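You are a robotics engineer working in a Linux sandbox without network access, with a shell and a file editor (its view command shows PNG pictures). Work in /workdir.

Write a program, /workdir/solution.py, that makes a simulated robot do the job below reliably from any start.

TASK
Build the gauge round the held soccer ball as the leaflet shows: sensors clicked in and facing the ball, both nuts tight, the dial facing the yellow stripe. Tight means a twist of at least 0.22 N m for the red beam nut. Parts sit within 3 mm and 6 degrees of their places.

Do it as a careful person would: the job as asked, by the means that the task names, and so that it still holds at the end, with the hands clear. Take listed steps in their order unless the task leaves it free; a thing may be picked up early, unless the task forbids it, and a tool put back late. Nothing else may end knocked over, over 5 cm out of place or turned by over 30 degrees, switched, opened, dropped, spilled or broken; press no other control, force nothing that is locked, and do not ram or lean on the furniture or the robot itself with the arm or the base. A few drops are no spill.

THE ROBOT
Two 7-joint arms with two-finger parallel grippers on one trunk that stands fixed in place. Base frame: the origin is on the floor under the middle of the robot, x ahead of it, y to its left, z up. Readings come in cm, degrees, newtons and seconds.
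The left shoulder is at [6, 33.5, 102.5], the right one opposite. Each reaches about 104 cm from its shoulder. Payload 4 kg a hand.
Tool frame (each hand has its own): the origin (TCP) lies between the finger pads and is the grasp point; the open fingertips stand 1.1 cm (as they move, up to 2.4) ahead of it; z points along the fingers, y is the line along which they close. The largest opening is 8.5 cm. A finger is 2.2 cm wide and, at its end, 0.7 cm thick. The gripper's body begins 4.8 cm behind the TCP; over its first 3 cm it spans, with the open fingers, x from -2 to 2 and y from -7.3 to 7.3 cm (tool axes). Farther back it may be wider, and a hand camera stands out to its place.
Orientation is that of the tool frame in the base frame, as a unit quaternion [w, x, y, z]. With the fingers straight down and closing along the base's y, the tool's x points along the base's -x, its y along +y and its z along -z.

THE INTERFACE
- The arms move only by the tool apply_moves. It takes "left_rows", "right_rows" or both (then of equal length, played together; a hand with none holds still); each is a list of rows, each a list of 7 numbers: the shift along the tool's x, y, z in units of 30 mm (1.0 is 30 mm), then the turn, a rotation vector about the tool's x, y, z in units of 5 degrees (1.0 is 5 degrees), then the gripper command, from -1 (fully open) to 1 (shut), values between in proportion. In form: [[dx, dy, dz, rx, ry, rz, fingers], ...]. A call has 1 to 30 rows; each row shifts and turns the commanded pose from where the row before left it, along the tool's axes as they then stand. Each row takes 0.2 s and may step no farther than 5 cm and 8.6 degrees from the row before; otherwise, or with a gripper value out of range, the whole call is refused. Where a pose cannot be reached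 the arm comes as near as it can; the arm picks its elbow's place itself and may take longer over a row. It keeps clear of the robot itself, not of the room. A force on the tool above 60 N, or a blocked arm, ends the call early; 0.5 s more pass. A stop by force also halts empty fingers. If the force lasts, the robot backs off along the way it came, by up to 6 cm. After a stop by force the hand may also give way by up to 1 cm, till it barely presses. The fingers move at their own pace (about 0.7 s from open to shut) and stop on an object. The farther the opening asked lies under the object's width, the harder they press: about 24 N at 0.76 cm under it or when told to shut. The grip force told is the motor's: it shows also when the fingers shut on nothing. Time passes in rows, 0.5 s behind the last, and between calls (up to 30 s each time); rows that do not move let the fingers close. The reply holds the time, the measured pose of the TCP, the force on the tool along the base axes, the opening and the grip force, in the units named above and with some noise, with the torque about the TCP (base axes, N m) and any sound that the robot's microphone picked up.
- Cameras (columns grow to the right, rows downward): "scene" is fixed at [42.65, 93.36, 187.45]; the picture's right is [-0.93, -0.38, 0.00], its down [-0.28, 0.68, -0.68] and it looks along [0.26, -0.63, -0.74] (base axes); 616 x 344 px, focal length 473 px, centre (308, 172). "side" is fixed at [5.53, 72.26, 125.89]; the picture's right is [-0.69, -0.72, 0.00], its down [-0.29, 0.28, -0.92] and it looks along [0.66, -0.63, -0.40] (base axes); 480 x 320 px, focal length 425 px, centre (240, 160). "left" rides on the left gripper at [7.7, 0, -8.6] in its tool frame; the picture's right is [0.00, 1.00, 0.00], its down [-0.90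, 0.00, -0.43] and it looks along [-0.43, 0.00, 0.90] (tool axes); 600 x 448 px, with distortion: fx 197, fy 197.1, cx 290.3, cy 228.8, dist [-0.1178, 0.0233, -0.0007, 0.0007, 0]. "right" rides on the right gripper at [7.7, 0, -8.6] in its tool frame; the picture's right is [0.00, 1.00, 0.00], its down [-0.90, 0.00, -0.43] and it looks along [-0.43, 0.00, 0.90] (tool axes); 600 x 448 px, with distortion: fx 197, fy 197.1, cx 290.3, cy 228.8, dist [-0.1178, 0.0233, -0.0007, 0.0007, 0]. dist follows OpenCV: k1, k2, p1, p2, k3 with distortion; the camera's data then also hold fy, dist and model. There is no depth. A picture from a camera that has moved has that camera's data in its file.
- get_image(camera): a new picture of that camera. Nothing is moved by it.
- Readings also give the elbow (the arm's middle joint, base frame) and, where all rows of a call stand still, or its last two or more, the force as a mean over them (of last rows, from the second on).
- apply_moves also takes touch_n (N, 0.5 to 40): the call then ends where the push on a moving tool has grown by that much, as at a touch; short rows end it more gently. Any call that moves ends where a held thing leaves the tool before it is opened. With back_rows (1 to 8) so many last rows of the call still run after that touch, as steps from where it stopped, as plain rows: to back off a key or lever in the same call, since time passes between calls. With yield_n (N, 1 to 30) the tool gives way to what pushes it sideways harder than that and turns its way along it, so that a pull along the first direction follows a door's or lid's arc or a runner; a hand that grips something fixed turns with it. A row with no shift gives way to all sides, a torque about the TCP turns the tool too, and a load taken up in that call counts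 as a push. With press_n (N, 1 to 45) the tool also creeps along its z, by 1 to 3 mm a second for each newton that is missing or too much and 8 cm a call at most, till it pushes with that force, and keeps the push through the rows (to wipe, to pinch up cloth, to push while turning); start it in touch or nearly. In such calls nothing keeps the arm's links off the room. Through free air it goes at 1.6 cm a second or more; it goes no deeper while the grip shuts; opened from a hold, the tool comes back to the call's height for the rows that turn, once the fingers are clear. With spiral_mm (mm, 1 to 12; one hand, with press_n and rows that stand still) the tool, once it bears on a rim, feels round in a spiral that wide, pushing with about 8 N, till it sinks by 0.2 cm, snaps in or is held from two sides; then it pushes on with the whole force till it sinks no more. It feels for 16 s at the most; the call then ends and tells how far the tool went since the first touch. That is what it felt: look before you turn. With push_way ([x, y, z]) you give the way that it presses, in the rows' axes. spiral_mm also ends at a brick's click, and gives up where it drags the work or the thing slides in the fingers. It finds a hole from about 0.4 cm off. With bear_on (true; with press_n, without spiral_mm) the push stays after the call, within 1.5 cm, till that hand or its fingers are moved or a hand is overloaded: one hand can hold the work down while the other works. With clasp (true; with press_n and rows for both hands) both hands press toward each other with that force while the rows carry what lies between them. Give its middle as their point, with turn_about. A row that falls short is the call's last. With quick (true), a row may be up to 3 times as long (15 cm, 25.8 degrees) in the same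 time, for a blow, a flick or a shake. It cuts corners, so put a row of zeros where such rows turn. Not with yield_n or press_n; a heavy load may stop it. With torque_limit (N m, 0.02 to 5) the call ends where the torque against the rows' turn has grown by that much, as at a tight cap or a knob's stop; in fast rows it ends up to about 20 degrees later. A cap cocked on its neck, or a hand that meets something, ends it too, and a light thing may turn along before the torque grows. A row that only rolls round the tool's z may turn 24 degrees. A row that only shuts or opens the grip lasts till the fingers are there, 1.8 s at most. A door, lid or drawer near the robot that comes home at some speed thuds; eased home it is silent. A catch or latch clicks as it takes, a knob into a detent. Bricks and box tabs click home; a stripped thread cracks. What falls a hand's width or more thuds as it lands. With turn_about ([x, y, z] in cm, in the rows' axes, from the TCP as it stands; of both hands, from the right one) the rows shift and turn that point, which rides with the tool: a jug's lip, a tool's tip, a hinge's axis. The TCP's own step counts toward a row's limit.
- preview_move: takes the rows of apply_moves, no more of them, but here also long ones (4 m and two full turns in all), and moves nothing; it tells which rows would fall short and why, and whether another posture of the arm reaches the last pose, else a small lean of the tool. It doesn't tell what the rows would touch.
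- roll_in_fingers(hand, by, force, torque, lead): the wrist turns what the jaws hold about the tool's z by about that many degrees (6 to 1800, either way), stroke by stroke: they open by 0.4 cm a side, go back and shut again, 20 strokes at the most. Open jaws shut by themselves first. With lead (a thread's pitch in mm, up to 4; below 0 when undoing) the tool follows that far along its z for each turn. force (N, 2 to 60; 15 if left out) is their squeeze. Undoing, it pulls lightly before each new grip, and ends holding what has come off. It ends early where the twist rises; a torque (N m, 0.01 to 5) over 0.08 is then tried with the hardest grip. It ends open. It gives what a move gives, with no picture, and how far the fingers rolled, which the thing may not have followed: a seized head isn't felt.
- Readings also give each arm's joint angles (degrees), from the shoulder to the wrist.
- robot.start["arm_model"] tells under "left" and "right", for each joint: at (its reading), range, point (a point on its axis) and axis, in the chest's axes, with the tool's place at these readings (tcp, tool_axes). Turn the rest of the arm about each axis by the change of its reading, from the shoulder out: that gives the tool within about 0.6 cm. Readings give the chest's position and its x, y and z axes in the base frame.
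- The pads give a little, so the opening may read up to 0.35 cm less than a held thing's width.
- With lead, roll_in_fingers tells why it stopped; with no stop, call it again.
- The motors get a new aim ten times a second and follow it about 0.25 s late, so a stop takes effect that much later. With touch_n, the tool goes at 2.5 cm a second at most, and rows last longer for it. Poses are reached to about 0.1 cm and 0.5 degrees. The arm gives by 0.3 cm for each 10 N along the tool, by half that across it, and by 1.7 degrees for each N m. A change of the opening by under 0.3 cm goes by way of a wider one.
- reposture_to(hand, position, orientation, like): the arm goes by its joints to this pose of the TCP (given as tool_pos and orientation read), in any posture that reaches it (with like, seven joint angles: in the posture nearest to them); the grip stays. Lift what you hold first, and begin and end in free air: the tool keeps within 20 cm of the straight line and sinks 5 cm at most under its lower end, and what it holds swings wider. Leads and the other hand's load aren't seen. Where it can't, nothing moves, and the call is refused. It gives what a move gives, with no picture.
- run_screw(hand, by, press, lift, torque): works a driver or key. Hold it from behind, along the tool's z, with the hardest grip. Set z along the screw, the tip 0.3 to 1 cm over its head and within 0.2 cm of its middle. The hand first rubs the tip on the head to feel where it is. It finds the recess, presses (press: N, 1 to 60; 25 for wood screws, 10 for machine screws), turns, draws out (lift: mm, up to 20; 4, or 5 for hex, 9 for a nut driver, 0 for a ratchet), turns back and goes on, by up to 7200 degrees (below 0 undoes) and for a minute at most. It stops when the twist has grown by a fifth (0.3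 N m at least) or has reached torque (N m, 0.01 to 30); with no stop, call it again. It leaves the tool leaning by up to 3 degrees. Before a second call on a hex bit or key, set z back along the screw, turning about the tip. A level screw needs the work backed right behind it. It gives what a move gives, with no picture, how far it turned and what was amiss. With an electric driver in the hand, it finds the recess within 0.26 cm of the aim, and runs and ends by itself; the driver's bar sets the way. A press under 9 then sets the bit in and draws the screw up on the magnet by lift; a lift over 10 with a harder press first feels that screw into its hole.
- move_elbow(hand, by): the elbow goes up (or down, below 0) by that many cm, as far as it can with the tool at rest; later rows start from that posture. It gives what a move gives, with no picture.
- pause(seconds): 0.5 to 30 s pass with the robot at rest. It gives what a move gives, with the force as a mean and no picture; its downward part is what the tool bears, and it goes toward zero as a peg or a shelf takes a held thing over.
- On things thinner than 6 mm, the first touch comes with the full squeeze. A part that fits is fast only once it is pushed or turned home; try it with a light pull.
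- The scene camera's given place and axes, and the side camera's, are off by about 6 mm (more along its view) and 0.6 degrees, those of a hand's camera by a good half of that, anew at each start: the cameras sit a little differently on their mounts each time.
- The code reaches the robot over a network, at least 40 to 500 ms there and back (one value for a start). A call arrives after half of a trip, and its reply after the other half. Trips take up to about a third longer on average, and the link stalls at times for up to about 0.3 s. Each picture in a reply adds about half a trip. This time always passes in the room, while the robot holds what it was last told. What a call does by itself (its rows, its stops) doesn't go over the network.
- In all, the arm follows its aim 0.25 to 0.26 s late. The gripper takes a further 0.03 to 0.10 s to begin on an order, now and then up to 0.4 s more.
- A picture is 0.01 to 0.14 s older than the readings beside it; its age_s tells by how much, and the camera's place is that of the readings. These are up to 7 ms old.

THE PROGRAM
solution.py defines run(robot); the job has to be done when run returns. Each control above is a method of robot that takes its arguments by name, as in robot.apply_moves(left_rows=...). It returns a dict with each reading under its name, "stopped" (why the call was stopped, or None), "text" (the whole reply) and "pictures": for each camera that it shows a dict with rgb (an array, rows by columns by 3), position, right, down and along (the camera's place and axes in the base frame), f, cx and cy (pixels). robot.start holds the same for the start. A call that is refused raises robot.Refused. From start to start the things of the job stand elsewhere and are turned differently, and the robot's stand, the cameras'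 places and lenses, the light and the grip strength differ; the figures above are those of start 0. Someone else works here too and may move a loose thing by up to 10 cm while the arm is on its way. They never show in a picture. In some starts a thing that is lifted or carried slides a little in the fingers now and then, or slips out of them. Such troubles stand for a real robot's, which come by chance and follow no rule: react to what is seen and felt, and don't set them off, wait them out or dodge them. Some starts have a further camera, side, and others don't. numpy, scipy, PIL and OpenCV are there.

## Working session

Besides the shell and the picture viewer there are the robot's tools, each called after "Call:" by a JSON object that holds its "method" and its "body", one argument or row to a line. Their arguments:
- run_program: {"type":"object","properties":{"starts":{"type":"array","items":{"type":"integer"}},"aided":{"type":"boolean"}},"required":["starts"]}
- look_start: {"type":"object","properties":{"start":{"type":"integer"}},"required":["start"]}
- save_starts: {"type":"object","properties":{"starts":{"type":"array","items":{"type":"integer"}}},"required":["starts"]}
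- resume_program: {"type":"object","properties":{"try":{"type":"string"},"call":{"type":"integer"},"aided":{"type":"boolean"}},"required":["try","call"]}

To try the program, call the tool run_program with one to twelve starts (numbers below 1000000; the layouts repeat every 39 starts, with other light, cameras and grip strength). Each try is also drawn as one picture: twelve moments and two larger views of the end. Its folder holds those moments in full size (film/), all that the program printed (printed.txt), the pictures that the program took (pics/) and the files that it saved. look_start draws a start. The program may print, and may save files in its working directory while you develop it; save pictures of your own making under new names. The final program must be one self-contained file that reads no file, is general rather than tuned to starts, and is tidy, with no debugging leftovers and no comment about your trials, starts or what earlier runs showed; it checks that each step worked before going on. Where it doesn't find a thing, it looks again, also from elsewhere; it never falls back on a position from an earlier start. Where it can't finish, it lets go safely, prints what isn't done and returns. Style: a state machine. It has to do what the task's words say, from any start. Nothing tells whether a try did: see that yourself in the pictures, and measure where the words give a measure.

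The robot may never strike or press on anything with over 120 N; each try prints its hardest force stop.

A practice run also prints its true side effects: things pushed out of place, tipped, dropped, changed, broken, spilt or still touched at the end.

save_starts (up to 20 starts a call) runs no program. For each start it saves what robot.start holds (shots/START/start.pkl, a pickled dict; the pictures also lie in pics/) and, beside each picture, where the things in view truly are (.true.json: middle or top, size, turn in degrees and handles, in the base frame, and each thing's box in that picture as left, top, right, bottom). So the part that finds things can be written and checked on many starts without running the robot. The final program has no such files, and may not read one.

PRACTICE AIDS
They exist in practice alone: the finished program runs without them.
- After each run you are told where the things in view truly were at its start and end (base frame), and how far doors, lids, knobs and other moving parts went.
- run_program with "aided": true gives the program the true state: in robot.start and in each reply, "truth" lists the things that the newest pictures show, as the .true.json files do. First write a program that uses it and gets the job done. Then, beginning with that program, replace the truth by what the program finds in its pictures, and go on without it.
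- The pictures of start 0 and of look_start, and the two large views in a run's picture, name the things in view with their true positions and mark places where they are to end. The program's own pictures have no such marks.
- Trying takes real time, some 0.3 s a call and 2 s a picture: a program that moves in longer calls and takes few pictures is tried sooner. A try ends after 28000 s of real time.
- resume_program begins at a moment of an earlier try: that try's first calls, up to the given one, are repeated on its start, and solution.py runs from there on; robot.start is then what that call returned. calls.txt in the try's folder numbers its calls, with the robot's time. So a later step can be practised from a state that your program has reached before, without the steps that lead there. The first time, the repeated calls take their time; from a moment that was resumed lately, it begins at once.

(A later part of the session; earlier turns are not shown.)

```bash
cd /workdir; cat src/c_vision.py src/f_finding.py
```

```text
# --------------------------------------------------------------------------- pictures

GRID = 3    # masks are worked out for every third pixel


def camera_pose(picture):
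    pose = np.eye(4)
    axes = np.array([picture["right"], picture["down"], picture["along"]], float).T
    pose[:3, :3] = Rotation.from_matrix(axes).as_matrix()
    pose[:3, 3] = picture["position"]
    return pose


def read_pixels(image, pixels):
    """The image's values at pixel places of any array shape (rows, columns, 2)."""
    pixels = pixels.astype(np.float32)
    return cv2.remap(image, pixels[..., 0], pixels[..., 1], cv2.INTER_LINEAR, borderMode=cv2.BORDER_REPLICATE)


class View:
    """A hand camera's picture, with the tool's pose and opening when it was taken."""

    def __init__(self, picture, lens, opening):
        self.lens, self.opening = lens, opening
        self.tool = camera_pose(picture) @ inverse(lens.given)
        self.rgb = np.asarray(picture["rgb"], np.float32)
        self.smooth = cv2.GaussianBlur(self.rgb, (0, 0), 0.6)
        self.gripper = Solids(gripper_boxes(opening))
        self.maps = {}

    @property
    def camera(self):
        return self.tool @ self.lens.mount

    def project(self, points):
        """Pixels of points in the base frame, and which of them fall in the picture."""
        return self.lens.project(carry(inverse(self.camera), points))

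    def in_plain_sight(self, points, blockers=None, ball=None):
        """Which points are in the picture and behind neither gripper, blockers nor ball."""
        eye = self.camera[:3, 3]
        seen = self.project(points)[1]
        seen &= ~self.gripper.hide(carry(inverse(self.tool), points), self.lens.mount[:3, 3], 0.12)
        if blockers is not None:
            seen &= ~blockers.hide(points, eye, 0.0)
        if ball is not None:
            way = eye - points
            share = np.clip(((ball - points) * way).sum(1) / (way * way).sum(1), 0, 1)
            seen &= np.linalg.norm(points + way * share[:, None] - ball, axis=1) > BALL_RADIUS + 0.2
        return seen

    def on_level(self, pixels, height):
        """Where the rays through pixels come down to a height."""
        rays = self.lens.rays(pixels) @ self.camera[:3, :3].T
        eye = self.camera[:3, 3]
        return eye + rays * ((height - eye[2]) / np.minimum(rays[:, 2], -1e-3))[:, None]

    def open_pixels(self, boxes=(), ball=None):
        """1 where a pixel shows neither the gripper nor one of the boxes nor the ball."""
        rays, eye = self.lens.grid, self.lens.mount[:3, 3]
        hidden = self.gripper.hide(eye + 200 * rays @ self.lens.mount[:3, :3].T, eye, 0.15)
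        rays, eye = rays @ self.camera[:3, :3].T, self.camera[:3, 3]
        for solid in boxes:
            way = solid[0][:3, 3] - eye
            near = rays @ way > math.sqrt(max(way @ way - solid[1] @ solid[1], 0))
            hidden[near] |= Solids([solid]).hide(eye + 200 * rays[near], eye, 0.0)
        if ball is not None:
            hidden |= rays @ (ball - eye) > math.sqrt(max((ball - eye) @ (ball - eye) - BALL_RADIUS ** 2, 0))
        hidden = hidden.reshape(-1, len(range(1, self.lens.size[0], GRID))).astype(np.uint8)
        hidden = cv2.dilate(cv2.resize(hidden, None, fx=GRID, fy=GRID, interpolation=cv2.INTER_NEAREST), np.ones((3, 3)))
        shown = np.zeros(self.rgb.shape[:2], np.float32)
        height, width = np.minimum(shown.shape, hidden.shape) - 3
        shown[3:height, 3:width] = 1 - hidden[3:height, 3:width]
        return shown

    def tints(self):
        """Per pixel: log brightness, redness and yellowness."""
        logs = np.log(cv2.GaussianBlur(self.rgb, (0, 0), 0.9) + 6)
        return np.dstack([logs.mean(2), logs[..., 0] - logs[..., 1], logs[..., 1] - logs[..., 2]])

    def likeness(self, colour):
        """Per pixel, from 0 to 1, how well it matches a colour, judged against the bench's wood."""
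        if colour not in self.maps:
            light, red, yellow = np.moveaxis(self.tints() - self.lens.wood, 2, 0)
            self.maps[colour] = COLOURS[colour](light, red, yellow).astype(np.float32)
        return self.maps[colour]


COLOURS = {
    "blue": lambda light, red, yellow: ramp(-red - yellow, 0.75, 1.15),
    "orange": lambda light, red, yellow: ramp(red, 0.15, 0.33) * ramp(yellow - 0.3 * red, -0.2, -0.02),
    "red": lambda light, red, yellow: ramp(red, 0.12, 0.3) * ramp(0.3 * red - yellow, 0.15, 0.35),
    "yellow": lambda light, red, yellow: ramp(yellow - red, 0.12, 0.32) * ramp(-red, -0.3, -0.15),
    "grey": lambda light, red, yellow: ramp(-red - yellow, 0.2, 0.45) * ramp(red + yellow, -1.2, -0.9),
    "black": lambda light, red, yellow: ramp(-light, 0.5, 1.0),
    "black and white": lambda light, red, yellow: np.maximum(ramp(-light, 0.5, 1.0), ramp(-red - yellow, 0.25, 0.45)),
}


class Lens:
    """A hand camera: its optics, its place on the gripper and the colour that it gives wood."""

    def __init__(self, picture, tool):
        self.given = inverse(tool) @ camera_pose(picture)
        self.mount = self.given
        self.focal = np.array([picture["f"], picture.get("fy", picture["f"])], float)
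        self.centre = np.array([picture["cx"], picture["cy"]], float)
        self.distortion = np.array(picture.get("dist", np.zeros(5)), float)
        self.size = np.array(np.shape(picture["rgb"])[1::-1])
        self.wood = None
        columns, rows = np.meshgrid(*(np.arange(1, size, GRID) for size in self.size))
        self.grid = self.rays(np.c_[columns.ravel(), rows.ravel()])

    def rays(self, pixels):
        matrix = np.array([[self.focal[0], 0, self.centre[0]], [0, self.focal[1], self.centre[1]], [0, 0, 1]])
        flat = cv2.undistortPointsIter(pixels[:, None].astype(float), matrix, self.distortion, None, None,
                                       (cv2.TERM_CRITERIA_COUNT, 25, 0))[:, 0]
        return unit(np.c_[flat, np.ones(len(flat))])

    def project(self, points):
        k1, k2, p1, p2, k3 = self.distortion
        depth = np.maximum(points[..., 2], 0.1)
        x, y = points[..., 0] / depth, points[..., 1] / depth
        r2 = np.minimum(x * x + y * y, 9)
        gain = 1 + r2 * (k1 + r2 * (k2 + r2 * k3))
        pixels = np.stack([x * gain + 2 * p1 * x * y + p2 * (r2 + 2 * x * x),
                           y * gain + 2 * p2 * x * y + p1 * (r2 + 2 * y * y)], -1) * self.focal + self.centre
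        u, v = pixels[..., 0], pixels[..., 1]
        return pixels, (depth > 1) & (u > 5) & (v > 5) & (u < self.size[0] - 6) & (v < self.size[1] - 6)


# --------------------------------------------------------------------------- fitting edges

def visible_edges(shape, eye):
    """Which edge samples show from the eye, given in the shape's own axes."""
    toward = unit(eye - shape.points)
    a, b = (shape.normals_a * toward).sum(1), (shape.normals_b * toward).sum(1)
    silhouette = a * b < 0
    crease = (shape.kinds != Shape.ROUND) & (np.minimum(a, b) > 0.2)
    shown = np.flatnonzero(silhouette | crease)
    own = Solids(shape.boxes)
    touching = (own.distances(shape.points[shown]) < 0.03).sum(0)
    return shown[~own.hide(shape.points[shown], eye, -0.04) & ((touching < 2) | silhouette[shown])]


def nearest_edges(image, pixels, normals, reach):
    """Along each normal, the offset to the most telling edge within reach, and its contrast."""
    offsets = np.arange(-reach - 1.5, reach + 1.6, 0.5)
    line = pixels[:, None] + offsets[None, :, None] * normals[:, None]
    side = (normals[:, ::-1] * [-1.2, 1.2])[:, None]
    profile = sum(read_pixels(image, line + k * side) for k in (-1, 0, 1)) / 3
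    slope = np.linalg.norm(profile[:, 4:] - profile[:, :-4], axis=2)
    left, middle, right = slope[:, :-2], slope[:, 1:-1], slope[:, 2:]
    places = offsets[3:-3]
    merit = np.sqrt(middle) * ((middle >= left) & (middle > right)) * np.exp(-0.5 * (places / (0.8 * reach)) ** 2)
    best = merit.argmax(1)
    rows = np.arange(len(best))
    left, middle, right = left[rows, best], middle[rows, best], right[rows, best]
    fine = 0.25 * (left - right) / np.minimum(left - 2 * middle + right, -1e-6)
    return places[best] + np.clip(fine, -0.25, 0.25), middle * (merit[rows, best] > 0)


class Sighting:
    """One shape in one view. place(values) gives the shape's pose, mount(values) the camera's."""

    def __init__(self, view, shape, place, blockers=None, ball=None, mount=None):
        self.view, self.shape, self.place = view, shape, place
        self.blockers, self.ball = blockers, ball
        self.mount = mount or (lambda values: view.lens.mount)

    def pixels(self, values, points):
        to_camera = inverse(self.view.tool @ self.mount(values)) @ self.place(values)
        return self.view.lens.project(carry(to_camera, points))[0]

    def pick(self, values):
        pose = self.place(values)
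        shown = visible_edges(self.shape, carry(inverse(pose), self.view.camera[:3, 3]))
        return shown[self.view.in_plain_sight(carry(pose, self.shape.points[shown]), self.blockers, self.ball)]

    def measure(self, values, reach):
        shown = self.pick(values)
        self.points = self.shape.points[shown]
        self.found = self.normals = np.zeros((0, 2))
        self.weights = np.zeros(0)
        if len(shown):
            pixels = self.pixels(values, self.points)
            along = unit(self.pixels(values, self.points + 0.05 * self.shape.tangents[shown]) - pixels)
            self.normals = along[:, ::-1] * [-1, 1]
            offsets, contrast = nearest_edges(self.view.smooth, pixels, self.normals, reach)
            self.found = pixels + offsets[:, None] * self.normals
            self.weights = ramp(contrast, 4, 22)

    def misses(self, values):
        return ((self.pixels(values, self.points) - self.found) * self.normals).sum(1)


class PadSighting(Sighting):
    """The camera's own open fingers in one view."""

    def __init__(self, view, mount):
        super().__init__(view, PADS, lambda values: view.tool, mount=mount)

    def pick(self, values):
        return np.arange(len(PADS.points))


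class Fit:
    """Moves values until the sightings' edges lie on the pictures' edges.

    spread tells how far each value may be from zero. Afterwards, support is the share of edge
    samples that lie on an edge, count their number and doubt each value's standard error.
    """

    def __init__(self, sightings, spread, values=None, reaches=(4, 3, 2, 2)):
        spread = np.asarray(spread, float)
        values = np.zeros(len(spread)) if values is None else np.array(values, float)

        def misses(at):
            return np.concatenate([sighting.misses(at) for sighting in sightings])

        for reach in reaches:
            for sighting in sightings:
                sighting.measure(values, reach)
            contrast = np.concatenate([sighting.weights for sighting in sightings])
            miss = misses(values)
            slopes = np.array([(misses(values + step) - miss) / 0.01 for step in np.eye(len(values)) * 0.01]).T
            step = np.zeros(len(values))
            for scale in (0.5, 0.35, 0.25, 0.25):
                weights = contrast / (1 + ((miss + slopes @ step) / (scale * reach)) ** 2) ** 2
                normal = slopes.T @ (slopes * weights[:, None]) + np.diag(spread ** -2)
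                step = -np.linalg.solve(normal, slopes.T @ (weights * miss) + values / spread ** 2)
            values = values + step
        good = (np.abs(miss + slopes @ step) < 1.0) & (contrast > 0.15)
        self.values, self.count = values, int(good.sum())
        self.support = self.count / max(len(good), 1)
        self.doubt = np.sqrt(np.diag(np.linalg.inv(normal)))


# --------------------------------------------------------------------------- finding things


def on_bench(points, margin=0.0):
    x, y = points[..., 0], points[..., 1]
    return (x > BENCH_FRONT + margin) & (x < BENCH_BACK + 10) & (y > BENCH_RIGHT + margin) & (y < BENCH_LEFT - margin)


def wood_tint(views):
    """The bench's colour in one camera: the warmer half of what lies where the bench is."""
    samples = []
    for view in views:
        rows, columns = (index[::40] for index in np.nonzero(view.open_pixels()))
        samples.append(view.tints()[rows, columns][on_bench(view.on_level(np.c_[columns, rows], BENCH_TOP), 2)])
    samples = np.concatenate(samples)
    warmth = samples[:, 1] + samples[:, 2]
    return np.median(samples[warmth > np.median(warmth)], 0)


def tint_at(views, colour, points):
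    """The mean likeness to a colour of what the views show at some points."""
    values = [read_pixels(view.likeness(colour), view.project(points)[0][None])[0, view.in_plain_sight(points)]
              for view in views]
    return np.concatenate(values + [[0.0]]).mean()


def find_stripe(views):
    """The base's rough pose from its yellow stripe, or None."""
    top = BENCH_TOP + PLATE_THICKNESS
    points = np.concatenate([view.on_level(np.argwhere(view.likeness("yellow") * view.open_pixels() > 0.5)[:, ::-1], top)
                             for view in views if (view.likeness("yellow") > 0.5).any()] + [np.zeros((0, 3))])
    points = np.unique(np.round(points[on_bench(points), :2] * 4), axis=0) / 4
    if len(points) < 60:
        return None
    pairs = points[DICE.integers(len(points), size=(300, 2))]
    across = unit(pairs[:, 0] - pairs[:, 1])[:, ::-1] * [1, -1]
    near = np.abs(((points - pairs[:, :1]) * across[:, None]).sum(2)) < 0.7
    points = points[near[(near.sum(1) * across.any(1)).argmax()]]
    way = np.linalg.svd(points - points.mean(0), full_matrices=False)[2][0]
    places = np.sort((points - points.mean(0)) @ way)
    start = places[(np.searchsorted(places, places + 40.5) - np.arange(len(places))).argmax()]
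    end = places[places < start + 40.5][-1]
    if end - start < 37:
        return None
    middle = shift(*(points.mean(0) + way * (start + end) / 2), top) @ turn(z=math.degrees(math.atan2(way[1], way[0])))
    plate = np.array([[-3.5, y, 0] for y in (-21, -14, -12, 12, 14, 21)])
    return max((middle @ turn(z=side) @ shift(5.5) for side in (90, -90)),
               key=lambda pose: tint_at(views, "grey", carry(pose, plate)))


def resemblance(view, shown, kind, poses, reach):
    """For each pose, summed over its edges in sight: how well they show, and their number.

    An edge counts for its contrast, a silhouette also for the part's colour ending there.
    reach is in pixels to either side.
    """
    shape, some, eye = kind.shape, kind.coarse, view.camera[:3, 3]
    eyes = np.einsum("nij,ni->nj", poses[:, :3, :3], eye - poses[:, :3, 3])
    toward = unit(eyes[:, None] - shape.points[some])
    a, b = (toward * shape.normals_a[some]).sum(2), (toward * shape.normals_b[some]).sum(2)
    pose, edge = np.nonzero((a * b < 0) | ((np.minimum(a, b) > 0.2) & (shape.kinds[some] == Shape.OUTLINE)))
    silhouette, sample = (a * b < 0)[pose, edge], some[edge]
    out = np.cross(shape.tangents[sample], toward[pose, edge])
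    out *= np.sign((out * (shape.normals_a + shape.normals_b)[sample]).sum(1) + 1e-9)[:, None]
    to_camera = (inverse(view.camera) @ poses)[pose]
    points = np.einsum("nij,nj->ni", to_camera[:, :3, :3], shape.points[sample]) + to_camera[:, :3, 3]
    pixels, inside = view.lens.project(points)
    step = reach * unit(view.lens.project(points + 0.05 * np.einsum("nij,nj->ni", to_camera[:, :3, :3], out))[0] - pixels)

    def read(image, side):
        columns, rows = np.clip(np.round(pixels + side * step), 0, view.lens.size - 1).astype(int).T
        return image[rows, columns]

    likeness = view.likeness(kind.colour)
    weight = inside * read(shown, 1) * read(shown, -1)
    contrast = ramp(np.linalg.norm(read(view.smooth, 1) - read(view.smooth, -1), axis=1), 8, 40)
    colour = read(likeness, -1) - 0.7 * read(likeness, 1)
    merit = np.where(silhouette, 0.3 * contrast + 0.7 * colour, contrast * 0.8)
    sums, counts = np.bincount(pose, weight * merit, len(poses)), np.bincount(pose, weight, len(poses))
    pixels, inside = view.project(carry(poses, shape.telltales[:, :3]))
    columns, rows = np.moveaxis(np.clip(np.round(pixels), 0, view.lens.size - 1).astype(int), -1, 0)
    weight = 3 * inside * shown[rows, columns]
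    return sums + (weight * (0.3 + (likeness[rows, columns] - 0.5) * shape.telltales[:, 3])).sum(1), counts + weight.sum(1)


def jostle(poses, pivot, frame, spread):
    """Each pose moved by chance along the frame's axes and turned about its pivot."""
    steps = DICE.normal(size=(len(poses), 6)) * spread
    turns = Rotation.from_rotvec(steps[:, 3:] @ frame[:3, :3].T, degrees=True).as_matrix()
    pivots, moved = carry(poses, pivot[None])[:, 0], poses.copy()
    moved[:, :3, :3] = turns @ poses[:, :3, :3]
    moved[:, :3, 3] = pivots + steps[:, :3] @ frame[:3, :3].T - moved[:, :3, :3] @ pivot
    return moved


class Freedom:
    """How far a part's pose may be off, along and about a frame's axes, round a pivot in the part."""

    def __init__(self, spread, pivot, frame=np.eye(4)):
        self.spread, self.pivot, self.frame = np.array(spread, float), np.asarray(pivot, float), frame

    def mover(self, pose):
        at = self.frame.copy()
        at[:3, 3] = carry(pose, self.pivot)
        rest = inverse(at) @ pose
        return lambda values: at @ nudge(values[:6]) @ rest


def lying(kind):
    """The freedom of a part that rests on something level."""
    size = np.linalg.norm(np.ptp(kind.shape.points, axis=0))
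    return Freedom([0.7, 0.7, 0.02, 0.1, 0.1, min(20, 90 / size)], kind.middle)


class Match:
    """A part's pose that fits some views, and how sure it is."""

    def __init__(self, pose, fit, score):
        self.pose, self.support, self.count, self.doubt, self.score = pose, fit.support, fit.count, fit.doubt, score
        self.merit = (self.support + score) / 2

    @property
    def sure(self):
        return self.count >= 25 and self.support > 0.4 and self.merit > 0.5


class Search:
    """Looks for one kind of part in some views; boxes and the ball are known things in them."""

    def __init__(self, views, kind, boxes, ball):
        self.views, self.kind, self.ball = views, kind, ball
        self.blockers = Solids(boxes) if boxes else None
        self.boxes, self.shown = boxes, [view.open_pixels() for view in views]

    def scores(self, poses, reach):
        sums, counts = np.sum([resemblance(view, shown, self.kind, poses, reach)
                               for view, shown in zip(self.views, self.shown)], 0)
        return sums / (counts + 8)

    def scatter(self, rests, count):
        """Poses by chance that put some bit of the part where its colour shows."""
        poses = [np.zeros((0, 4, 4))]
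        for view, shown in zip(self.views, self.shown):
            pixels = np.argwhere(view.likeness(self.kind.colour) * shown > 0.6)[:, ::-1]
            pixels = pixels[on_bench(view.on_level(pixels, BENCH_TOP + 2), -2)] if len(pixels) else pixels
            if len(pixels) > 20:
                laid = np.array(spins(2))[DICE.integers(180, size=count)] @ np.array(rests)[DICE.integers(len(rests), size=count)]
                bits = self.kind.shape.points[DICE.integers(len(self.kind.shape.points), size=count)]
                bits = np.einsum("nij,nj->ni", laid[:, :3, :3], 0.7 * bits + 0.3 * self.kind.middle) + laid[:, :3, 3]
                laid[:, :2, 3] += (view.on_level(DICE.choice(pixels, count), bits[:, 2]) - bits)[:, :2]
                poses.append(laid[on_bench(carry(laid, self.kind.middle[None])[:, 0])])
        return np.concatenate(poses)

    def breed(self, poses, freedom, families=6):
        """Improves the best few unlike poses by trial, from coarse to fine."""
        scores, heads = self.scores(poses, 4), []
        middles = carry(poses, self.kind.middle[None])[:, 0]
        while len(heads) < families and scores.max(initial=0) > 0.15:
            best = scores.argmax()
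            heads.append(poses[best])
            turned = np.abs(poses[:, :3, :3] - poses[best, :3, :3]).max((1, 2)) > 0.5
            scores[(np.linalg.norm(middles - middles[best], axis=1) < 2) & ~turned] = 0
        heads = np.reshape(heads, (-1, 4, 4))
        for scale, reach in ((1, 4), (0.7, 3), (0.4, 3), (0.25, 2), (0.12, 1.5)):
            if len(heads):
                young = jostle(np.repeat(heads, 60, 0), freedom.pivot, freedom.frame, freedom.spread * scale)
                young[::60] = heads
                heads = young[self.scores(young, reach).reshape(-1, 60).argmax(1) + 60 * np.arange(len(heads))]
        return heads

    def fit(self, pose, freedom, reaches=(3, 2, 2)):
        place = freedom.mover(pose)
        fit = Fit([Sighting(view, self.kind.shape, place, self.blockers, self.ball) for view in self.views],
                  freedom.spread, reaches=reaches)
        pose = place(fit.values)
        return Match(pose, fit, self.scores(pose[None], 2)[0])

    def best_of(self, poses, freedom, most=4):
        order = np.argsort(-self.scores(poses, 2))[:most] if len(poses) else []
        return max((self.fit(poses[i], freedom) for i in order), key=lambda match: match.merit, default=None)

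    def near(self, pose, freedom):
        """The part where it is thought to be, or as far from there as its freedom lets it be."""
        match = self.fit(pose, freedom, (4, 3, 2, 2))
        if match.sure and match.support > 0.85:
            return match
        tries = jostle(np.tile(pose, (500, 1, 1)), freedom.pivot, freedom.frame, freedom.spread)
        other = self.best_of(self.breed(tries, Freedom(freedom.spread / 2, freedom.pivot, freedom.frame), 2), freedom)
        return other if other and other.merit > match.merit + 0.03 else match

    def anywhere(self, rests):
        """The best match among the part's poses at rest, wherever on the bench it is."""
        freedom, self.shown = lying(self.kind), [view.open_pixels(self.boxes, self.ball) for view in self.views]
        heads = self.breed(self.scatter(rests, 2400 // len(self.views)), freedom, 10)
        if not len(heads):
            return None
        best = heads[self.scores(heads, 2).argmax()]
        middle = carry(best, self.kind.middle)[:2]
        others = np.array([shift(*middle) @ spin @ rest for rest in rests for spin in spins(15)]
                          + [shift(*middle) @ turn(z=180) @ shift(*-middle) @ best])
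        heads = np.concatenate([best[None], self.breed(others, freedom)])
        return max((self.fit(pose, freedom) for pose in heads), key=lambda match: match.merit + 0.04 * match.pose[2, 2])
```

```bash
cd /workdir; cat devhead.py devlog.py fake.py build.py; cat ed.py lg.py; cat f1.txt | tail -20
```

```text
import sys,os,glob,json,pickle,re
sys.path.insert(0,'/workdir')
from devlog import *
def true_parts(things):
    out=[]
    for t in things:
        c=t['centre']; n=t['name']; y=t['yaw']; z0,z1=t['foot_top_z']; T=shift(c[0],c[1],z0)@turn(z=y)
        if n=='profile post': out.append((POST,shift(*c)@turn(z=y)@turn(x=-t['tilt'])@shift(z=-15.3)))
        if n=='square spacer': out.append((SPACER,T))
        if n=='sensor carrier': out.append((CARRIER,T@shift(-1.8)))
        if n=='gauge beam': out.append((BEAM,T))
        if n=='gauge bush': out.append((BUSH,T@shift(z=1.4)))
        if n=='red beam nut': out.append((NUT,T))
        if n=='distance sensor': out.append((SENSOR,T@shift(z=1.0)))
        if n=='dial gauge': out.append((DIAL,T@turn(z=90)@shift(z=3.6)))
    return out


class Pk(pickle.Pickler):
    def persistent_id(s,o):
        if o is DEV.robot: return 'robot'
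        if isinstance(o,Kind): return 'g:'+o.name.upper()
        if isinstance(o,type) and globals().get(o.__name__) is o and o.__module__==Job.__module__: return 'g:'+o.__name__
class Upk(pickle.Unpickler):
    def persistent_load(s,i): return DEV.robot if i=='robot' else globals()[i[2:]]
class Dev:
    stop_after=None; script=None; at=None; then=None; robot=None; resumed=None
    def begin(s,job,state):
        job.steps=[t for t in job.steps if t.kind not in s.skip]
        if s.resumed: state=getattr(job,s.then or s.resumed)
        if s.script: s.script(job); s.enter(job,job.finish); return getattr(job,s.then) if s.then else None
        return state
    def make(s,robot):
        st=robot.start; s.robot=robot
        s.start=int(re.findall(r'start(\d+)',os.getcwd())[-1])
        if st['time']==0: return Job(robot)
        fs=sorted(glob.glob('/workdir/runs/%s/st_%d-*%s.pkl'%(*s.load,s.at or '')),key=lambda f:int(f.split('-')[-2])); f=fs[0]
        job=Upk(open(f,'rb')).load(); s.resumed=f.split('-')[-1][:-4]; LOG.n=s.load[1]; LOG.t=st['time']
        job.arms['left'].readings.update(st); LOG('RESUMED',f,st['time'])
        for a in job.arms.values():
            if apart(a.aimed,a.tool)[0]>.4: a.aimed=a.tool
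        return job
    k=0
    def enter(s,job,state):
        LOG.tag='%s/%s'%(job.step.name if job.step else '',state.__name__); LOG('==',LOG.tag,'n',LOG.n,'cpu %.0f'%time.process_time())
        s.k+=1
        if True:
            r=job.arms['left'].readings; r.pop('pictures',None)
            Pk(open('st_%d-%.1f-%d-%s.pkl'%(LOG.n,LOG.t,s.k,state.__name__),'wb')).dump(job)
        if state.__name__=='next_step':
            if s.stop_after is not None and sum(t.part is not None for t in job.steps)>=s.stop_after: raise Done()
    def fill(s,job):
        import tools
        T=true_parts(tools.truth(s.start%39))
        for K,p in T:
            next(q for q in job.parts if q.kind is K and q.pose is None).pose=p
            if K is DIAL: job.block=p@turn(z=-90)@shift(-6.1)
    def match(s,name,m,pose,kind,frame=None):
        F=np.eye(4) if frame is None else frame.copy()
        if frame is None: F[:3,3]=carry(pose,kind.middle)
        tr=''
        if s.truth:
            c=carry(m.pose,CENTRE[kind.name]); T=[t for t in s.truth if t['name']==NAMES[kind.name]]
            if T:
                t=min(T,key=lambda t:np.linalg.norm(t['centre']-c)); tr='ERR %s tilt %s/%.0f'%((c-t['centre']).round(2),t.get('tilt'),lean(m.pose))
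                if frame is not None: tr+=' prior %s'%(carry(pose,CENTRE[kind.name])-t['centre']).round(2)
        LOG('  match',name,six(inverse(F)@m.pose@inverse(pose)@F),'sup %.2f n %d sc %.2f'%(m.support,m.count,m.score),tr)
        pickle.dump(dict(pose=m.pose,prior=pose),open('m%04d.pkl'%LOG.n,'wb'))
    def nut(s,job):
        job.arm.look()
        if s.truth: LOG('  nuts',[(t['centre'],t['yaw'],t['tilt']) for t in s.truth if 'nut' in t['name'] and t['centre'][2]>90])
    skip=()
    def predict(s,arm,rows): s.q=arm.chain.trace(arm.posture[None],rows)[0][-1,0]
    def compare(s,arm):
        if np.abs(s.q-arm.posture).max()>6: LOG('  posture off',s.q.round(),arm.posture.round())
    @property
    def truth(s):
        t=LOG.truth
        return t['things'] if isinstance(t,dict) and 'things' in t else t
NAMES=dict(post='profile post',spacer='square spacer',carrier='sensor carrier',beam='gauge beam',bush='gauge bush',nut='red beam nut',sensor='distance sensor',dial='dial gauge')
CENTRE={k:np.array(v,float) for k,v in dict(post=(0,0,15.3),spacer=(0,0,3),carrier=(1.8,0,1.3),beam=(0,0,.8),bush=(0,0,-.2),nut=(0,0,.9),sensor=(0,0,1.1),dial=(0,0,2.3)).items()}
class Done(Exception): pass
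DEV=Dev()
import pickle,time,os,re
import numpy as np
from scipy.spatial.transform import Rotation
np.set_printoptions(precision=2,suppress=True,linewidth=250)
class Log:
    def __init__(s): s.f=None; s.n=0; s.pics=0; s.t=0; s.tag=''; s.truth=None
    def __call__(s,*a):
        if s.f is None: s.f=open('log.txt' if '/runs/' in os.getcwd() else '/dev/stdout','a')
        print(*[('%.2f'%x if isinstance(x,float) else x) for x in a],file=s.f,flush=True)
    def call(s,arm,control,k,o):
        s.n+=1; h=arm.hand; s.t=o['time']
        g={a:(np.round(b,2).tolist()) for a,b in k.items() if not a.endswith('rows') and a not in('hand','position','orientation','like','push_way','turn_about')}
        n=len(k.get(h+'_rows',[])); extra=[l for l in o['text'].split('\n') if not re.match(r'(time|left|right|chest|stopped|truth)',l)]
        s(f"  #{s.n} t{o['time']} {h[0]} {control[:5]}{n or ''} {g or ''} p{np.array(o[h+'_tool_pos'])} F{o.get(h+'_mean force',o[h+'_wrist_force'])} T{o[h+'_wrist_torque']} w{o[h+'_gripper_width']}/{o[h+'_grasp_force']} J{np.round(o[h+'_joint angles']).astype(int).tolist()}",(o['stopped'] or '').replace('the commanded pose','cp')[:170],'|'.join(extra)[:300])
    def picture(s,arm,p,o={}):
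        s.truth=o.get('truth')
        s.n+=1; s.pics+=1
        q={k:v for k,v in p.items() if k!='rgb'}
        import cv2
        cv2.imwrite(f'p{s.n:04d}.png',np.asarray(p['rgb'])[...,::-1])
        pickle.dump(dict(pic=q,hand=arm.hand,opening=arm.opening,given=arm.lens.given,mount=arm.lens.mount,wood=arm.lens.wood,held=arm.held,tag=s.tag,truth=s.truth),open(f'p{s.n:04d}.pkl','wb'))
        s(f"  #{s.n} picture {arm.hand}")
LOG=Log()
def desc(T):
    z=T[:3,2]; return 'p%s yaw%.0f pitch%.0f %s'%(T[:3,3].round(1),np.degrees(np.arctan2(z[1],z[0])),np.degrees(np.arccos(np.clip(-z[2],-1,1))),'camup' if T[2,0]>0 else 'camdown')
def six(T): return '%s%s'%(T[:3,3].round(2),np.degrees(Rotation.from_matrix(T[:3,:3]).as_rotvec()).round(1))
"""kinematic stand-in to catch crashes offline"""
import sys,pickle,os,time,numpy as np
os.makedirs('/tmp/f_start%s'%sys.argv[1],exist_ok=True); os.chdir('/tmp/f_start%s'%sys.argv[1])
sys.path.insert(0,'/workdir')
import solution as S
class Robot:
    class Refused(Exception): pass
    def __init__(s,n):
        s.start=pickle.load(open(f'/workdir/shots/{n}/start.pkl','rb')); s.r=dict(s.start); s.t=0
        s.C={h:S.Chain(s.start,h) for h in S.HANDS}; s.q={h:np.array(s.start[h+'_joint angles']) for h in S.HANDS}; s.w={h:8.54 for h in S.HANDS}
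    def reply(s):
        o={'stopped':None,'text':'','time':round(s.t,1)}
        for h in S.HANDS:
            T=s.C[h].forward(s.q[h][None])[0][0]; x,y,z,w=S.Rotation.from_matrix(T[:3,:3]).as_quat()
            o.update({h+'_tool_pos':T[:3,3],h+'_orientation':[w,x,y,z],h+'_joint angles':s.q[h],h+'_gripper_width':s.w[h],h+'_wrist_force':[0,0,0],h+'_mean force':[0,0,0],h+'_wrist_torque':[0,0,0],h+'_grasp_force':0})
        return o
    def reposture_to(s,hand,position,orientation,like):
        s.t+=1+np.abs(s.q[hand]-like).max()/20; s.q[hand]=np.array(like); return s.reply()
    def apply_moves(s,**k):
        if 'torque_limit' in k:
            s.k=getattr(s,'k',0)+1
            if s.k%4 in (3,0): return dict(s.reply(),stopped='torque')
        for h in S.HANDS:
            T=s.C[h].forward(s.q[h][None])[0][0]
            for r in k.get(h+'_rows',[]):
                assert np.linalg.norm(r[:3])*3<5 and np.linalg.norm(r[3:6])*5<8.6,r
                T=T@S.nudge(np.r_[np.array(r[:3])*3,np.array(r[3:6])*5]); q,ok=s.C[h].follow(s.q[h][None],T); s.q[h]=q[0]; s.t+=.2
                if not ok[0] or not np.isfinite(s.C[h].strain(q)[0]): print('SHORT',q)
                s.w[h]=8.54*(1-r[6])/2 if r[6]<1 else job.move.width*(S.LOG.tag[-4:]!='snap')
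        s.t+=.9; return s.reply()
    def preview_move(s,**k):
        for h in S.HANDS:
            T=s.C[h].forward(s.q[h][None])[0][0]; P=[T]
            for r in k.get(h+'_rows',[]): P.append(P[-1]@S.nudge(np.r_[np.array(r[:3])*3,np.array(r[3:6])*5]))
            if len(P)>1: return {'text':'every row is in reach' if np.isfinite(s.C[h].trace(s.q[h][None],S.along(P))[1][0]) else 'no'}
    def get_image(s,camera):
        p=dict(s.start['pictures'][camera]); T=s.C[camera].forward(s.q[camera][None])[0][0]@job.arms[camera].lens.given
        p.update(position=T[:3,3],right=T[:3,0],down=T[:3,1],along=T[:3,2]); return {'pictures':{camera:p}}
class M:
    def __init__(s,p): s.pose=p; s.sure=True; s.support=s.score=s.merit=1; s.count=99; s.doubt=np.zeros(6)
S.Search.__init__=lambda *a,**k:None; S.Search.near=S.Search.fit=lambda s,p,f:M(p)
S.find_stripe=lambda v:S.shift(71.83,-9.81,75.2); S.Job.calibrate=lambda s,v:None; S.wood_tint=lambda v:np.zeros(3)
S.LOG.picture=lambda *a:None; S.DEV.match=lambda *a:None
if len(sys.argv)>2: exec(sys.argv[2])
r=Robot(int(sys.argv[1])); job=S.DEV.make(r)
try: job.run()
except S.Done: pass
print('robot time',r.t,'cpu',time.process_time())
import sys,glob,re,os
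src=''.join(open(f).read() for f in sorted(glob.glob('/workdir/src/[a-y]_*.py')))
if sys.argv[1]=='final':
    src=''.join(l for l in src.splitlines(True) if not l.rstrip().endswith('# dev'))
else:
    extra=[open(a).read() if a.endswith('.py') else a for a in sys.argv[2:]]
    src=src+open('/workdir/devhead.py').read()+'\n'+'\n'.join(extra)+'''
def run(robot):
    job=DEV.make(robot)
    try: job.run()
    except Done: pass
    except Exception:
        import traceback; LOG(traceback.format_exc()); raise
'''
open('/workdir/solution.py','w').write(src)
def sub(f,old,new,count=1):
    f='/workdir/'+f; s=open(f).read(); assert old in s,(f,old); open(f,'w').write(s.replace(old,new,count))
def cut(f,a,b,new):
    f='/workdir/'+f; s=open(f).read(); i=s.index(a); j=len(s) if b is None else s.index(b,i); open(f,'w').write(s[:i]+new+s[j:])
import sys,re
# lg.py run [from call] [to call] [all]
f=sys.argv[1]; a=int(sys.argv[2]) if len(sys.argv)>2 else 0; b=int(sys.argv[3]) if len(sys.argv)>3 else 1e9; n=0
for l in open(f'/workdir/runs/{f}/log.txt'):
    m=re.match(r'\s+#(\d+)',l)
    if m: n=int(m[1])
    if n<a or n>b: continue
    if len(sys.argv)<5 and ((' repos ' in l and 'stopped' not in l) or ' picture ' in l or 'preview' in l or 'strain' in l or l.startswith('==')): continue
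    l=l.rstrip().replace("the force on the tool changed by as much as was asked; cp now lies on the row's line, as far along as the tool got",'TOUCH').replace('stopped in ','').replace(' (left hand)','').replace(' (right hand)','').replace('; cp is now the measured one','').replace("'",'').replace(', ',' ')
    if 'J' not in sys.argv: l=re.sub(r' J\[.*?\]','',l)
    print(re.sub(r' +',' ',l)[:230])
  #180 t378.8 l apply15  p[ 42.  38. 108.] F[0, 0, 0] T[0, 0, 0] w4.4/0 J[10, -11, 18, 115, -1, 51, 9]  
  #181 t379.9 r apply1  p[ 42. -42. 108.] F[0, 0, 0] T[0, 0, 0] w7.3999999999999995/0 J[-3, -9, 16, 113, -7, 52, 22]  
  strain 0.10 0.60
  preview every row is in reach
  #183 t382.0 r apply6  p[ 53.634 -48.669  90.279] F[0, 0, 0] T[0, 0, 0] w7.3999999999999995/0 J[-18, 23, 13, 118, -59, 26, 86]  
== dial/pick n 183 cpu 72
  #184 t384.1 r apply6 {'touch_n': 6} p[ 57.612 -48.251  83.351] F[0, 0, 0] T[0, 0, 0] w7.3999999999999995/0 J[-23, 34, 3, 115, -75, 17, 102]  
  #185 t385.2 r apply1  p[ 57.612 -48.251  83.351] F[0, 0, 0] T[0, 0, 0] w5.6/0 J[-23, 34, 3, 115, -75, 17, 102]  
== dial/bring n 185 cpu 72
  #186 t391.3 r apply26  p[ 71.339  -9.81  116.051] F[0, 0, 0] T[0, 0, 0] w5.6/0 J[42, 38, 46, 45, -22, 75, -10]  
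== dial/put n 186 cpu 72
  #187 t392.4 r apply1  p[ 71.339  -9.81  116.051] F[0, 0, 0] T[0, 0, 0] w5.6/0 J[42, 38, 46, 45, -22, 75, -10]  
  #188 t394.9 r apply8 {'touch_n': 5} p[ 71.339  -9.81  109.751] F[0, 0, 0] T[0, 0, 0] w5.6/0 J[46, 38, 46, 58, -22, 63, -9]  
height -1.20
== dial/release n 188 cpu 73
  #189 t396.0 r apply1  p[ 71.339  -9.81  109.751] F[0, 0, 0] T[0, 0, 0] w7.3999999999999995/0 J[46, 38, 46, 58, -22, 63, -9]  
  #190 t397.7 r apply4  p[ 67.339  -9.81  116.679] F[0, 0, 0] T[0, 0, 0] w7.3999999999999995/0 J[49, 32, 48, 55, -18, 72, -11]  
== dial/inspect n 190 cpu 73
== dial/next_step n 190 cpu 73
== /finish n 190 cpu 73
```

```bash
cd /workdir; python3 build.py dev "DEV.skip=(SPACER,CARRIER,SENSOR)"; (/usr/bin/time -v timeout 400 python3 fake.py 0 > f0.txt 2>&1 &) ; timeout 400 python3 fake.py 5 > f1.txt 2>&1; sleep 5; for f in f0 f1; do grep -E "^plan|SETBACK|SHORT|robot time|Error|Maximum res|next_step" $f.txt | cut -c1-220; done
```

```text
SHORT [[-39.204  66.411 -87.662  94.581  71.579  15.846  -5.426]]
SHORT [[-40.545  65.774 -91.2    99.646 113.823  22.22  -50.963]]
SHORT [[  18.703   64.102  -77.091   74.391  127.006  115.362 -105.196]]
SHORT [[  20.335   63.436  -77.499   74.623  126.167  117.346 -105.656]]
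SHORT [[  22.059   62.797  -77.866   74.677  125.359  119.279 -106.063]]
robot time 277.9483576416397 cpu 59.555439495
== /next_step n 24 cpu 4
plan True 0 left 4.80 0.09 p[69.5 19.5 76.9] yaw-24 pitch0 camup 4.00 -> p[ 70.4 -27.3  89.2] yaw-0 pitch90 camup 4.80
== right post/next_step n 35 cpu 11
plan True 0 left 4.10 0.30 p[69.8 24.9 77.9] yaw-27 pitch0 camup 4.00 -> p[69.4  7.7 87.2] yaw0 pitch90 camup 4.80
== left post/next_step n 49 cpu 17
plan True 0 left 8.23 1.24 p[69.5 29.8 76.5] yaw-0 pitch50 camup 4.80 -> p[ 71.8  -6.8 105.7] yaw-90 pitch50 camup 4.80
== beam/next_step n 62 cpu 23
plan True 0 right 4.93 0.00 p[ 60.8 -31.5  77.2] yaw114 pitch30 camup 5.20 -> p[ 71.6 -27.6 108. ] yaw60 pitch30 camup 5.20
== right nut/next_step n 96 cpu 41
plan True 0 left 4.82 0.24 p[57.5 11.3 76.5] yaw30 pitch70 camup 5.20 -> p[ 70.6   7.  107.3] yaw30 pitch70 camup 5.20
== left nut/next_step n 128 cpu 54
plan True 0 right 5.88 0.00 p[60.3  2.1 77.6] yaw-18 pitch70 camup 4.40 -> p[ 70.5  -9.5 107. ] yaw-15 pitch70 camup 4.40
SETBACK the left arm finds no way to its next place
```

```bash
cd /workdir; cat f0.txt | head; tail -25 f1.txt | cut -c1-220; grep -n SHORT -B3 -A2 f1.txt | cut -c1-200 | head -60
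```

```text
bash: line 119: /usr/bin/time: No such file or directory
  #125 t271.2 l apply1  p[ 70.583   6.97  107.588] F[0, 0, 0] T[0, 0, 0] w5.2/0 J[16, 66, -76, 73, 129, 111, -104]  
  #126 t275.1 l apply15  p[ 70.583   6.97  107.588] F[0, 0, 0] T[0, 0, 0] w5.2/0 J[16, 66, -76, 73, 129, 111, -104]  
== left nut/release n 126 cpu 54
  #127 t276.2 l apply1  p[ 70.583   6.97  107.588] F[0, 0, 0] T[0, 0, 0] w5.2/0 J[16, 66, -76, 73, 129, 111, -104]  
  #128 t277.9 l apply4  p[ 64.073   3.211 110.324] F[0, 0, 0] T[0, 0, 0] w5.2/0 J[22, 63, -78, 75, 125, 119, -106]  
== left nut/inspect n 128 cpu 54
== left nut/next_step n 128 cpu 54
== bush/plan n 128 cpu 54
plan True 0 right 5.88 0.00 p[60.3  2.1 77.6] yaw-18 pitch70 camup 4.40 -> p[ 70.5  -9.5 107. ] yaw-15 pitch70 camup 4.40
== bush/approach n 128 cpu 59
  strain inf 1.30
  strain inf 3.00
  strain inf 3.00
  strain inf 3.00
  strain inf 3.00
  strain inf 3.00
  strain inf 3.00
  strain inf 3.00
  strain inf 3.00
  strain inf 3.00
  strain inf 3.00
  strain inf 3.00
  strain inf 3.00
SETBACK the left arm finds no way to its next place
== bush/recover n 128 cpu 59
1:SHORT [[-39.204  66.411 -87.662  94.581  71.579  15.846  -5.426]]
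2:SHORT [[-40.545  65.774 -91.2    99.646 113.823  22.22  -50.963]]
3:SHORT [[  18.703   64.102  -77.091   74.391  127.006  115.362 -105.196]]
4:SHORT [[  20.335   63.436  -77.499   74.623  126.167  117.346 -105.656]]
5:SHORT [[  22.059   62.797  -77.866   74.677  125.359  119.279 -106.063]]
6-bush: the left arm finds no way to its next place
7-robot time 277.9483576416397 cpu 59.555439495
```

```bash
cd /workdir; du -sh runs/* | sort -h | tail -5; df -h . | tail -1; free -m; cat dbg.py tools.py; cat dev.py sm.py; ls runs/012_start0 | head -30
```

```text
56M	runs/012_start2
63M	runs/011_start3
133M	runs/011_start1
222M	runs/012_start1
238M	runs/012_start0
/dev/vda        252G   16G   66G  19% /
               total        used        free      shared  buff/cache   available
Mem:            3987         370        1970          13        1889        3616
Swap:              0           0           0
import sys,glob; sys.path.insert(0,'/workdir')
import solution as S
from solution import *
class R:
    class Refused(Exception): pass
DEV.robot=R()
def load(pat,i=-1):
    fs=sorted(glob.glob(pat),key=lambda f:int(f.split('-')[-2])); return Upk(open(fs[i],'rb')).load()
import json,glob,pickle,os
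import numpy as np
from PIL import Image, ImageDraw
def truth(s):
    T={}
    out=[]
    for f in glob.glob(f'/workdir/shots/{s}/pics/*.true.json'):
        for t in json.load(open(f))['things']:
            k=(t['name'],tuple(t['centre']))
            if k not in T: T[k]=t
    return list(T.values())
def sheet(files,cols,out,scale=1,labels=None):
    ims=[Image.open(f).convert('RGB') if isinstance(f,str) else (f if isinstance(f,Image.Image) else Image.fromarray(f)) for f in files]
    w=max(i.size[0] for i in ims);h=max(i.size[1] for i in ims)
    w=int(w*scale);h=int(h*scale)
    S=Image.new('RGB',(w*cols,h*((len(ims)+cols-1)//cols)))
    for k,i in enumerate(ims):
        i=i.resize((int(i.size[0]*scale),int(i.size[1]*scale)),Image.LANCZOS)
        if labels: ImageDraw.Draw(i).text((3,3),str(labels[k]),fill=(255,255,0))
        S.paste(i,((k%cols)*w,(k//cols)*h))
    S.save(out)
import cv2
def project(c,X):
    X=np.asarray(X,float)-c['position']
    x=X@c['right'];y=X@c['down'];z=X@c['along']
    x=x/z;y=y/z
    if 'dist' in c:
        k1,k2,p1,p2,k3=c['dist'];r2=x*x+y*y;f=1+r2*(k1+r2*(k2+r2*k3))
        x,y=x*f+2*p1*x*y+p2*(r2+2*x*x),y*f+p1*(r2+2*y*y)+2*p2*x*y
    return np.stack([c['cx']+c['f']*x,c['cy']+c.get('fy',c['f'])*y],-1)
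def rectify(c,o,u,v,w,h,res):
    a,b=np.meshgrid(np.arange(int(w*res))/res,np.arange(int(h*res))/res)
    P=np.array(o)+a[...,None]*np.array(u)+b[...,None]*np.array(v)
    m=project(c,P).astype(np.float32)
    return cv2.remap(np.ascontiguousarray(c['rgb']),m[...,0],m[...,1],cv2.INTER_CUBIC)
def ray(c,u,v):
    if 'dist' in c:
        K=np.array([[c['f'],0,c['cx']],[0,c['fy'],c['cy']],[0,0,1]])
        x,y=cv2.undistortPointsIter(np.array([[[u,v]]],float),K,np.array(c['dist']),None,None,(3,50,1e-9))[0,0]
    else: x,y=(u-c['cx'])/c['f'],(v-c['cy'])/c['f']
    r=c['along']+c['right']*x+c['down']*y; return c['position'],r/np.linalg.norm(r)
def onz(c,u,v,z):
    p,r=ray(c,u,v); return p+r*(z-p[2])/r[2]
def tri(rs):
    A=sum(np.eye(3)-np.outer(r,r) for p,r in rs); b=sum((np.eye(3)-np.outer(r,r))@p for p,r in rs); return np.linalg.solve(A,b)
def pics(run): return {k:list(o['pictures'].values())[0] for k,o in pickle.load(open(f'/workdir/runs/{run}/pics.pkl','rb')).items()}
def topview(c,cx,cy,z,size,px=480,yaw=0):
    res=px/size; a=np.radians(yaw); f=np.array([np.cos(a),np.sin(a),0]); l=np.array([-np.sin(a),np.cos(a),0])
    im=rectify(c,np.array([cx,cy,z])+f*size/2+l*size/2,-l,-f,size,size,res).copy()
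    for k in range(-int(size/2),int(size/2)+1):
        q=int(round(px/2+k*res))
        for m in range(-int(size/2),int(size/2)+1):
            cv2.circle(im,(q,int(round(px/2+m*res))),1,(0,255,0) if (k or m) else (255,0,255),-1)
    return im
np.set_printoptions(precision=3,suppress=True,linewidth=200)
import sys,glob,os
from devlog import *
_src=''.join(open(f).read() for f in sorted(glob.glob('/workdir/src/[a-y]_*.py')))
exec(compile(_src,'/workdir/_all.py','exec'),globals())
open('/workdir/_all.py','w').write(_src)
from tools import *
def tool_of(o,h):
    q=o[h+'_orientation']; T=np.eye(4); T[:3,:3]=Rotation.from_quat([*q[1:],q[0]]).as_matrix(); T[:3,3]=o[h+'_tool_pos']; return T
def overlay(sightings,values,scale=3,pad=15,size=None,gam=0.75):
    v=sightings[0].view
    allp=np.concatenate([s.pixels(values,s.points) for s in sightings if len(s.points)])
    lo=np.maximum(allp.min(0)-pad,0).astype(int); hi=np.minimum(allp.max(0)+pad,v.lens.size).astype(int)
    if size: scale=size/max(hi-lo)
    im=cv2.resize((255*(v.rgb[lo[1]:hi[1],lo[0]:hi[0]]/255)**gam).astype(np.uint8),None,fx=scale,fy=scale,interpolation=cv2.INTER_CUBIC)
    for s in sightings:
        if not len(s.points): continue
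        m=s.misses(values)
        for p,e,w in zip(s.pixels(values,s.points),m,s.weights):
            q=(p-lo+0.5)*scale-0.5
            cv2.circle(im,(int(round(q[0])),int(round(q[1]))),1,(0,255,0) if abs(e)<0.6 and w>0.15 else ((255,0,0) if w>0.15 else (0,128,255)),-1)
    return im
class DimSighting(Sighting):
    """shape rebuilt from values"""
    def __init__(s,view,make,idx,place,**k):
        s.make,s.idx,s.cache=make,idx,{}
        super().__init__(view,None,place,**k)
    def shp(s,values):
        k=tuple(np.round(values[s.idx],6))
        if k not in s.cache: s.cache[k]=s.make(*k)
        return s.cache[k]
    def measure(s,values,reach):
        s.shape=s.shp(values); s.sel=s.pick(values); s.cur=None; Sighting.measure(s,values,reach)
    def misses(s,values):
        sh=s.shp(values); assert len(sh.points)==len(s.shape.points)
        return ((s.pixels(values,sh.points[s.sel])-s.found)*s.normals).sum(1)
class FixedShape(Shape):
    def __init__(s,n): super().__init__(); s.n=n
    def edge(s,a,b,*r):
        L=np.linalg.norm(np.subtract(a,b)); s.spacing=L/s.n; Shape.edge(s,a,b,*r)
def true_parts(things):
    out=[]
    for t in things:
        c=t['centre']; n=t['name']; y=t['yaw']; z0,z1=t['foot_top_z']; T=shift(c[0],c[1],z0)@turn(z=y)
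        if n=='profile post': out.append((POST,shift(*c)@turn(z=y)@turn(x=-t['tilt'])@shift(z=-15.3)))
        if n=='square spacer': out.append((SPACER,T))
        if n=='sensor carrier': out.append((CARRIER,T@shift(-1.8)))
        if n=='gauge beam': out.append((BEAM,T))
        if n=='gauge bush': out.append((BUSH,T@shift(z=1.4)))
        if n=='red beam nut': out.append((NUT,T))
        if n=='distance sensor': out.append((SENSOR,T@shift(z=1.0)))
        if n=='dial gauge': out.append((DIAL,T@turn(z=90)@shift(z=3.6)))
    return out

def load_view(run,n,lens=None):
    d=pickle.load(open(f'/workdir/runs/{run}/p{n:04d}.pkl','rb')); p=d['pic']; p['rgb']=cv2.imread(f'/workdir/runs/{run}/p{n:04d}.png')[...,::-1].copy()
    if lens is None:
        lens=Lens(p,camera_pose(p)@inverse(d['given'])); lens.mount=d['mount']; lens.wood=d['wood']
    v=View(p,lens,d['opening']); v.d=d; return v
def show(v,kind,pose,size=400,pad=20,**k):
    s=Sighting(v,kind.shape,lambda x:pose,**k); s.measure(None,2)
    return overlay([s],None,size=size,pad=pad) if len(s.points) else np.zeros((10,10,3),np.uint8)
# sm.py out run:n[:kind] ... : overlays of logged matches
import sys
from dev import *
ims=[];labs=[]
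for a in sys.argv[2:]:
    run,n,*k=a.split(':'); n=int(n); v=load_view(run,n)
    K=globals()[(k[0] if k else v.d['tag'].split('/')[0].split()[-1]).upper()]
    m=pickle.load(open(f'runs/{run}/m{n:04d}.pkl','rb'))
    ims.append(show(v,K,m['pose'],size=420,pad=45)); labs.append(a+' '+v.d['tag'])
sheet(ims,min(3,len(ims)),sys.argv[1],labels=labs)
calls.txt
film
film.png
log.txt
m0034.pkl
m0037.pkl
m0041.pkl
m0046.pkl
m0054.pkl
m0057.pkl
m0060.pkl
m0065.pkl
m0071.pkl
m0074.pkl
m0077.pkl
m0084.pkl
m0091.pkl
m0094.pkl
m0098.pkl
m0103.pkl
m0107.pkl
m0110.pkl
m0114.pkl
m0119.pkl
m0126.pkl
m0129.pkl
m0133.pkl
m0138.pkl
m0142.pkl
m0145.pkl
```

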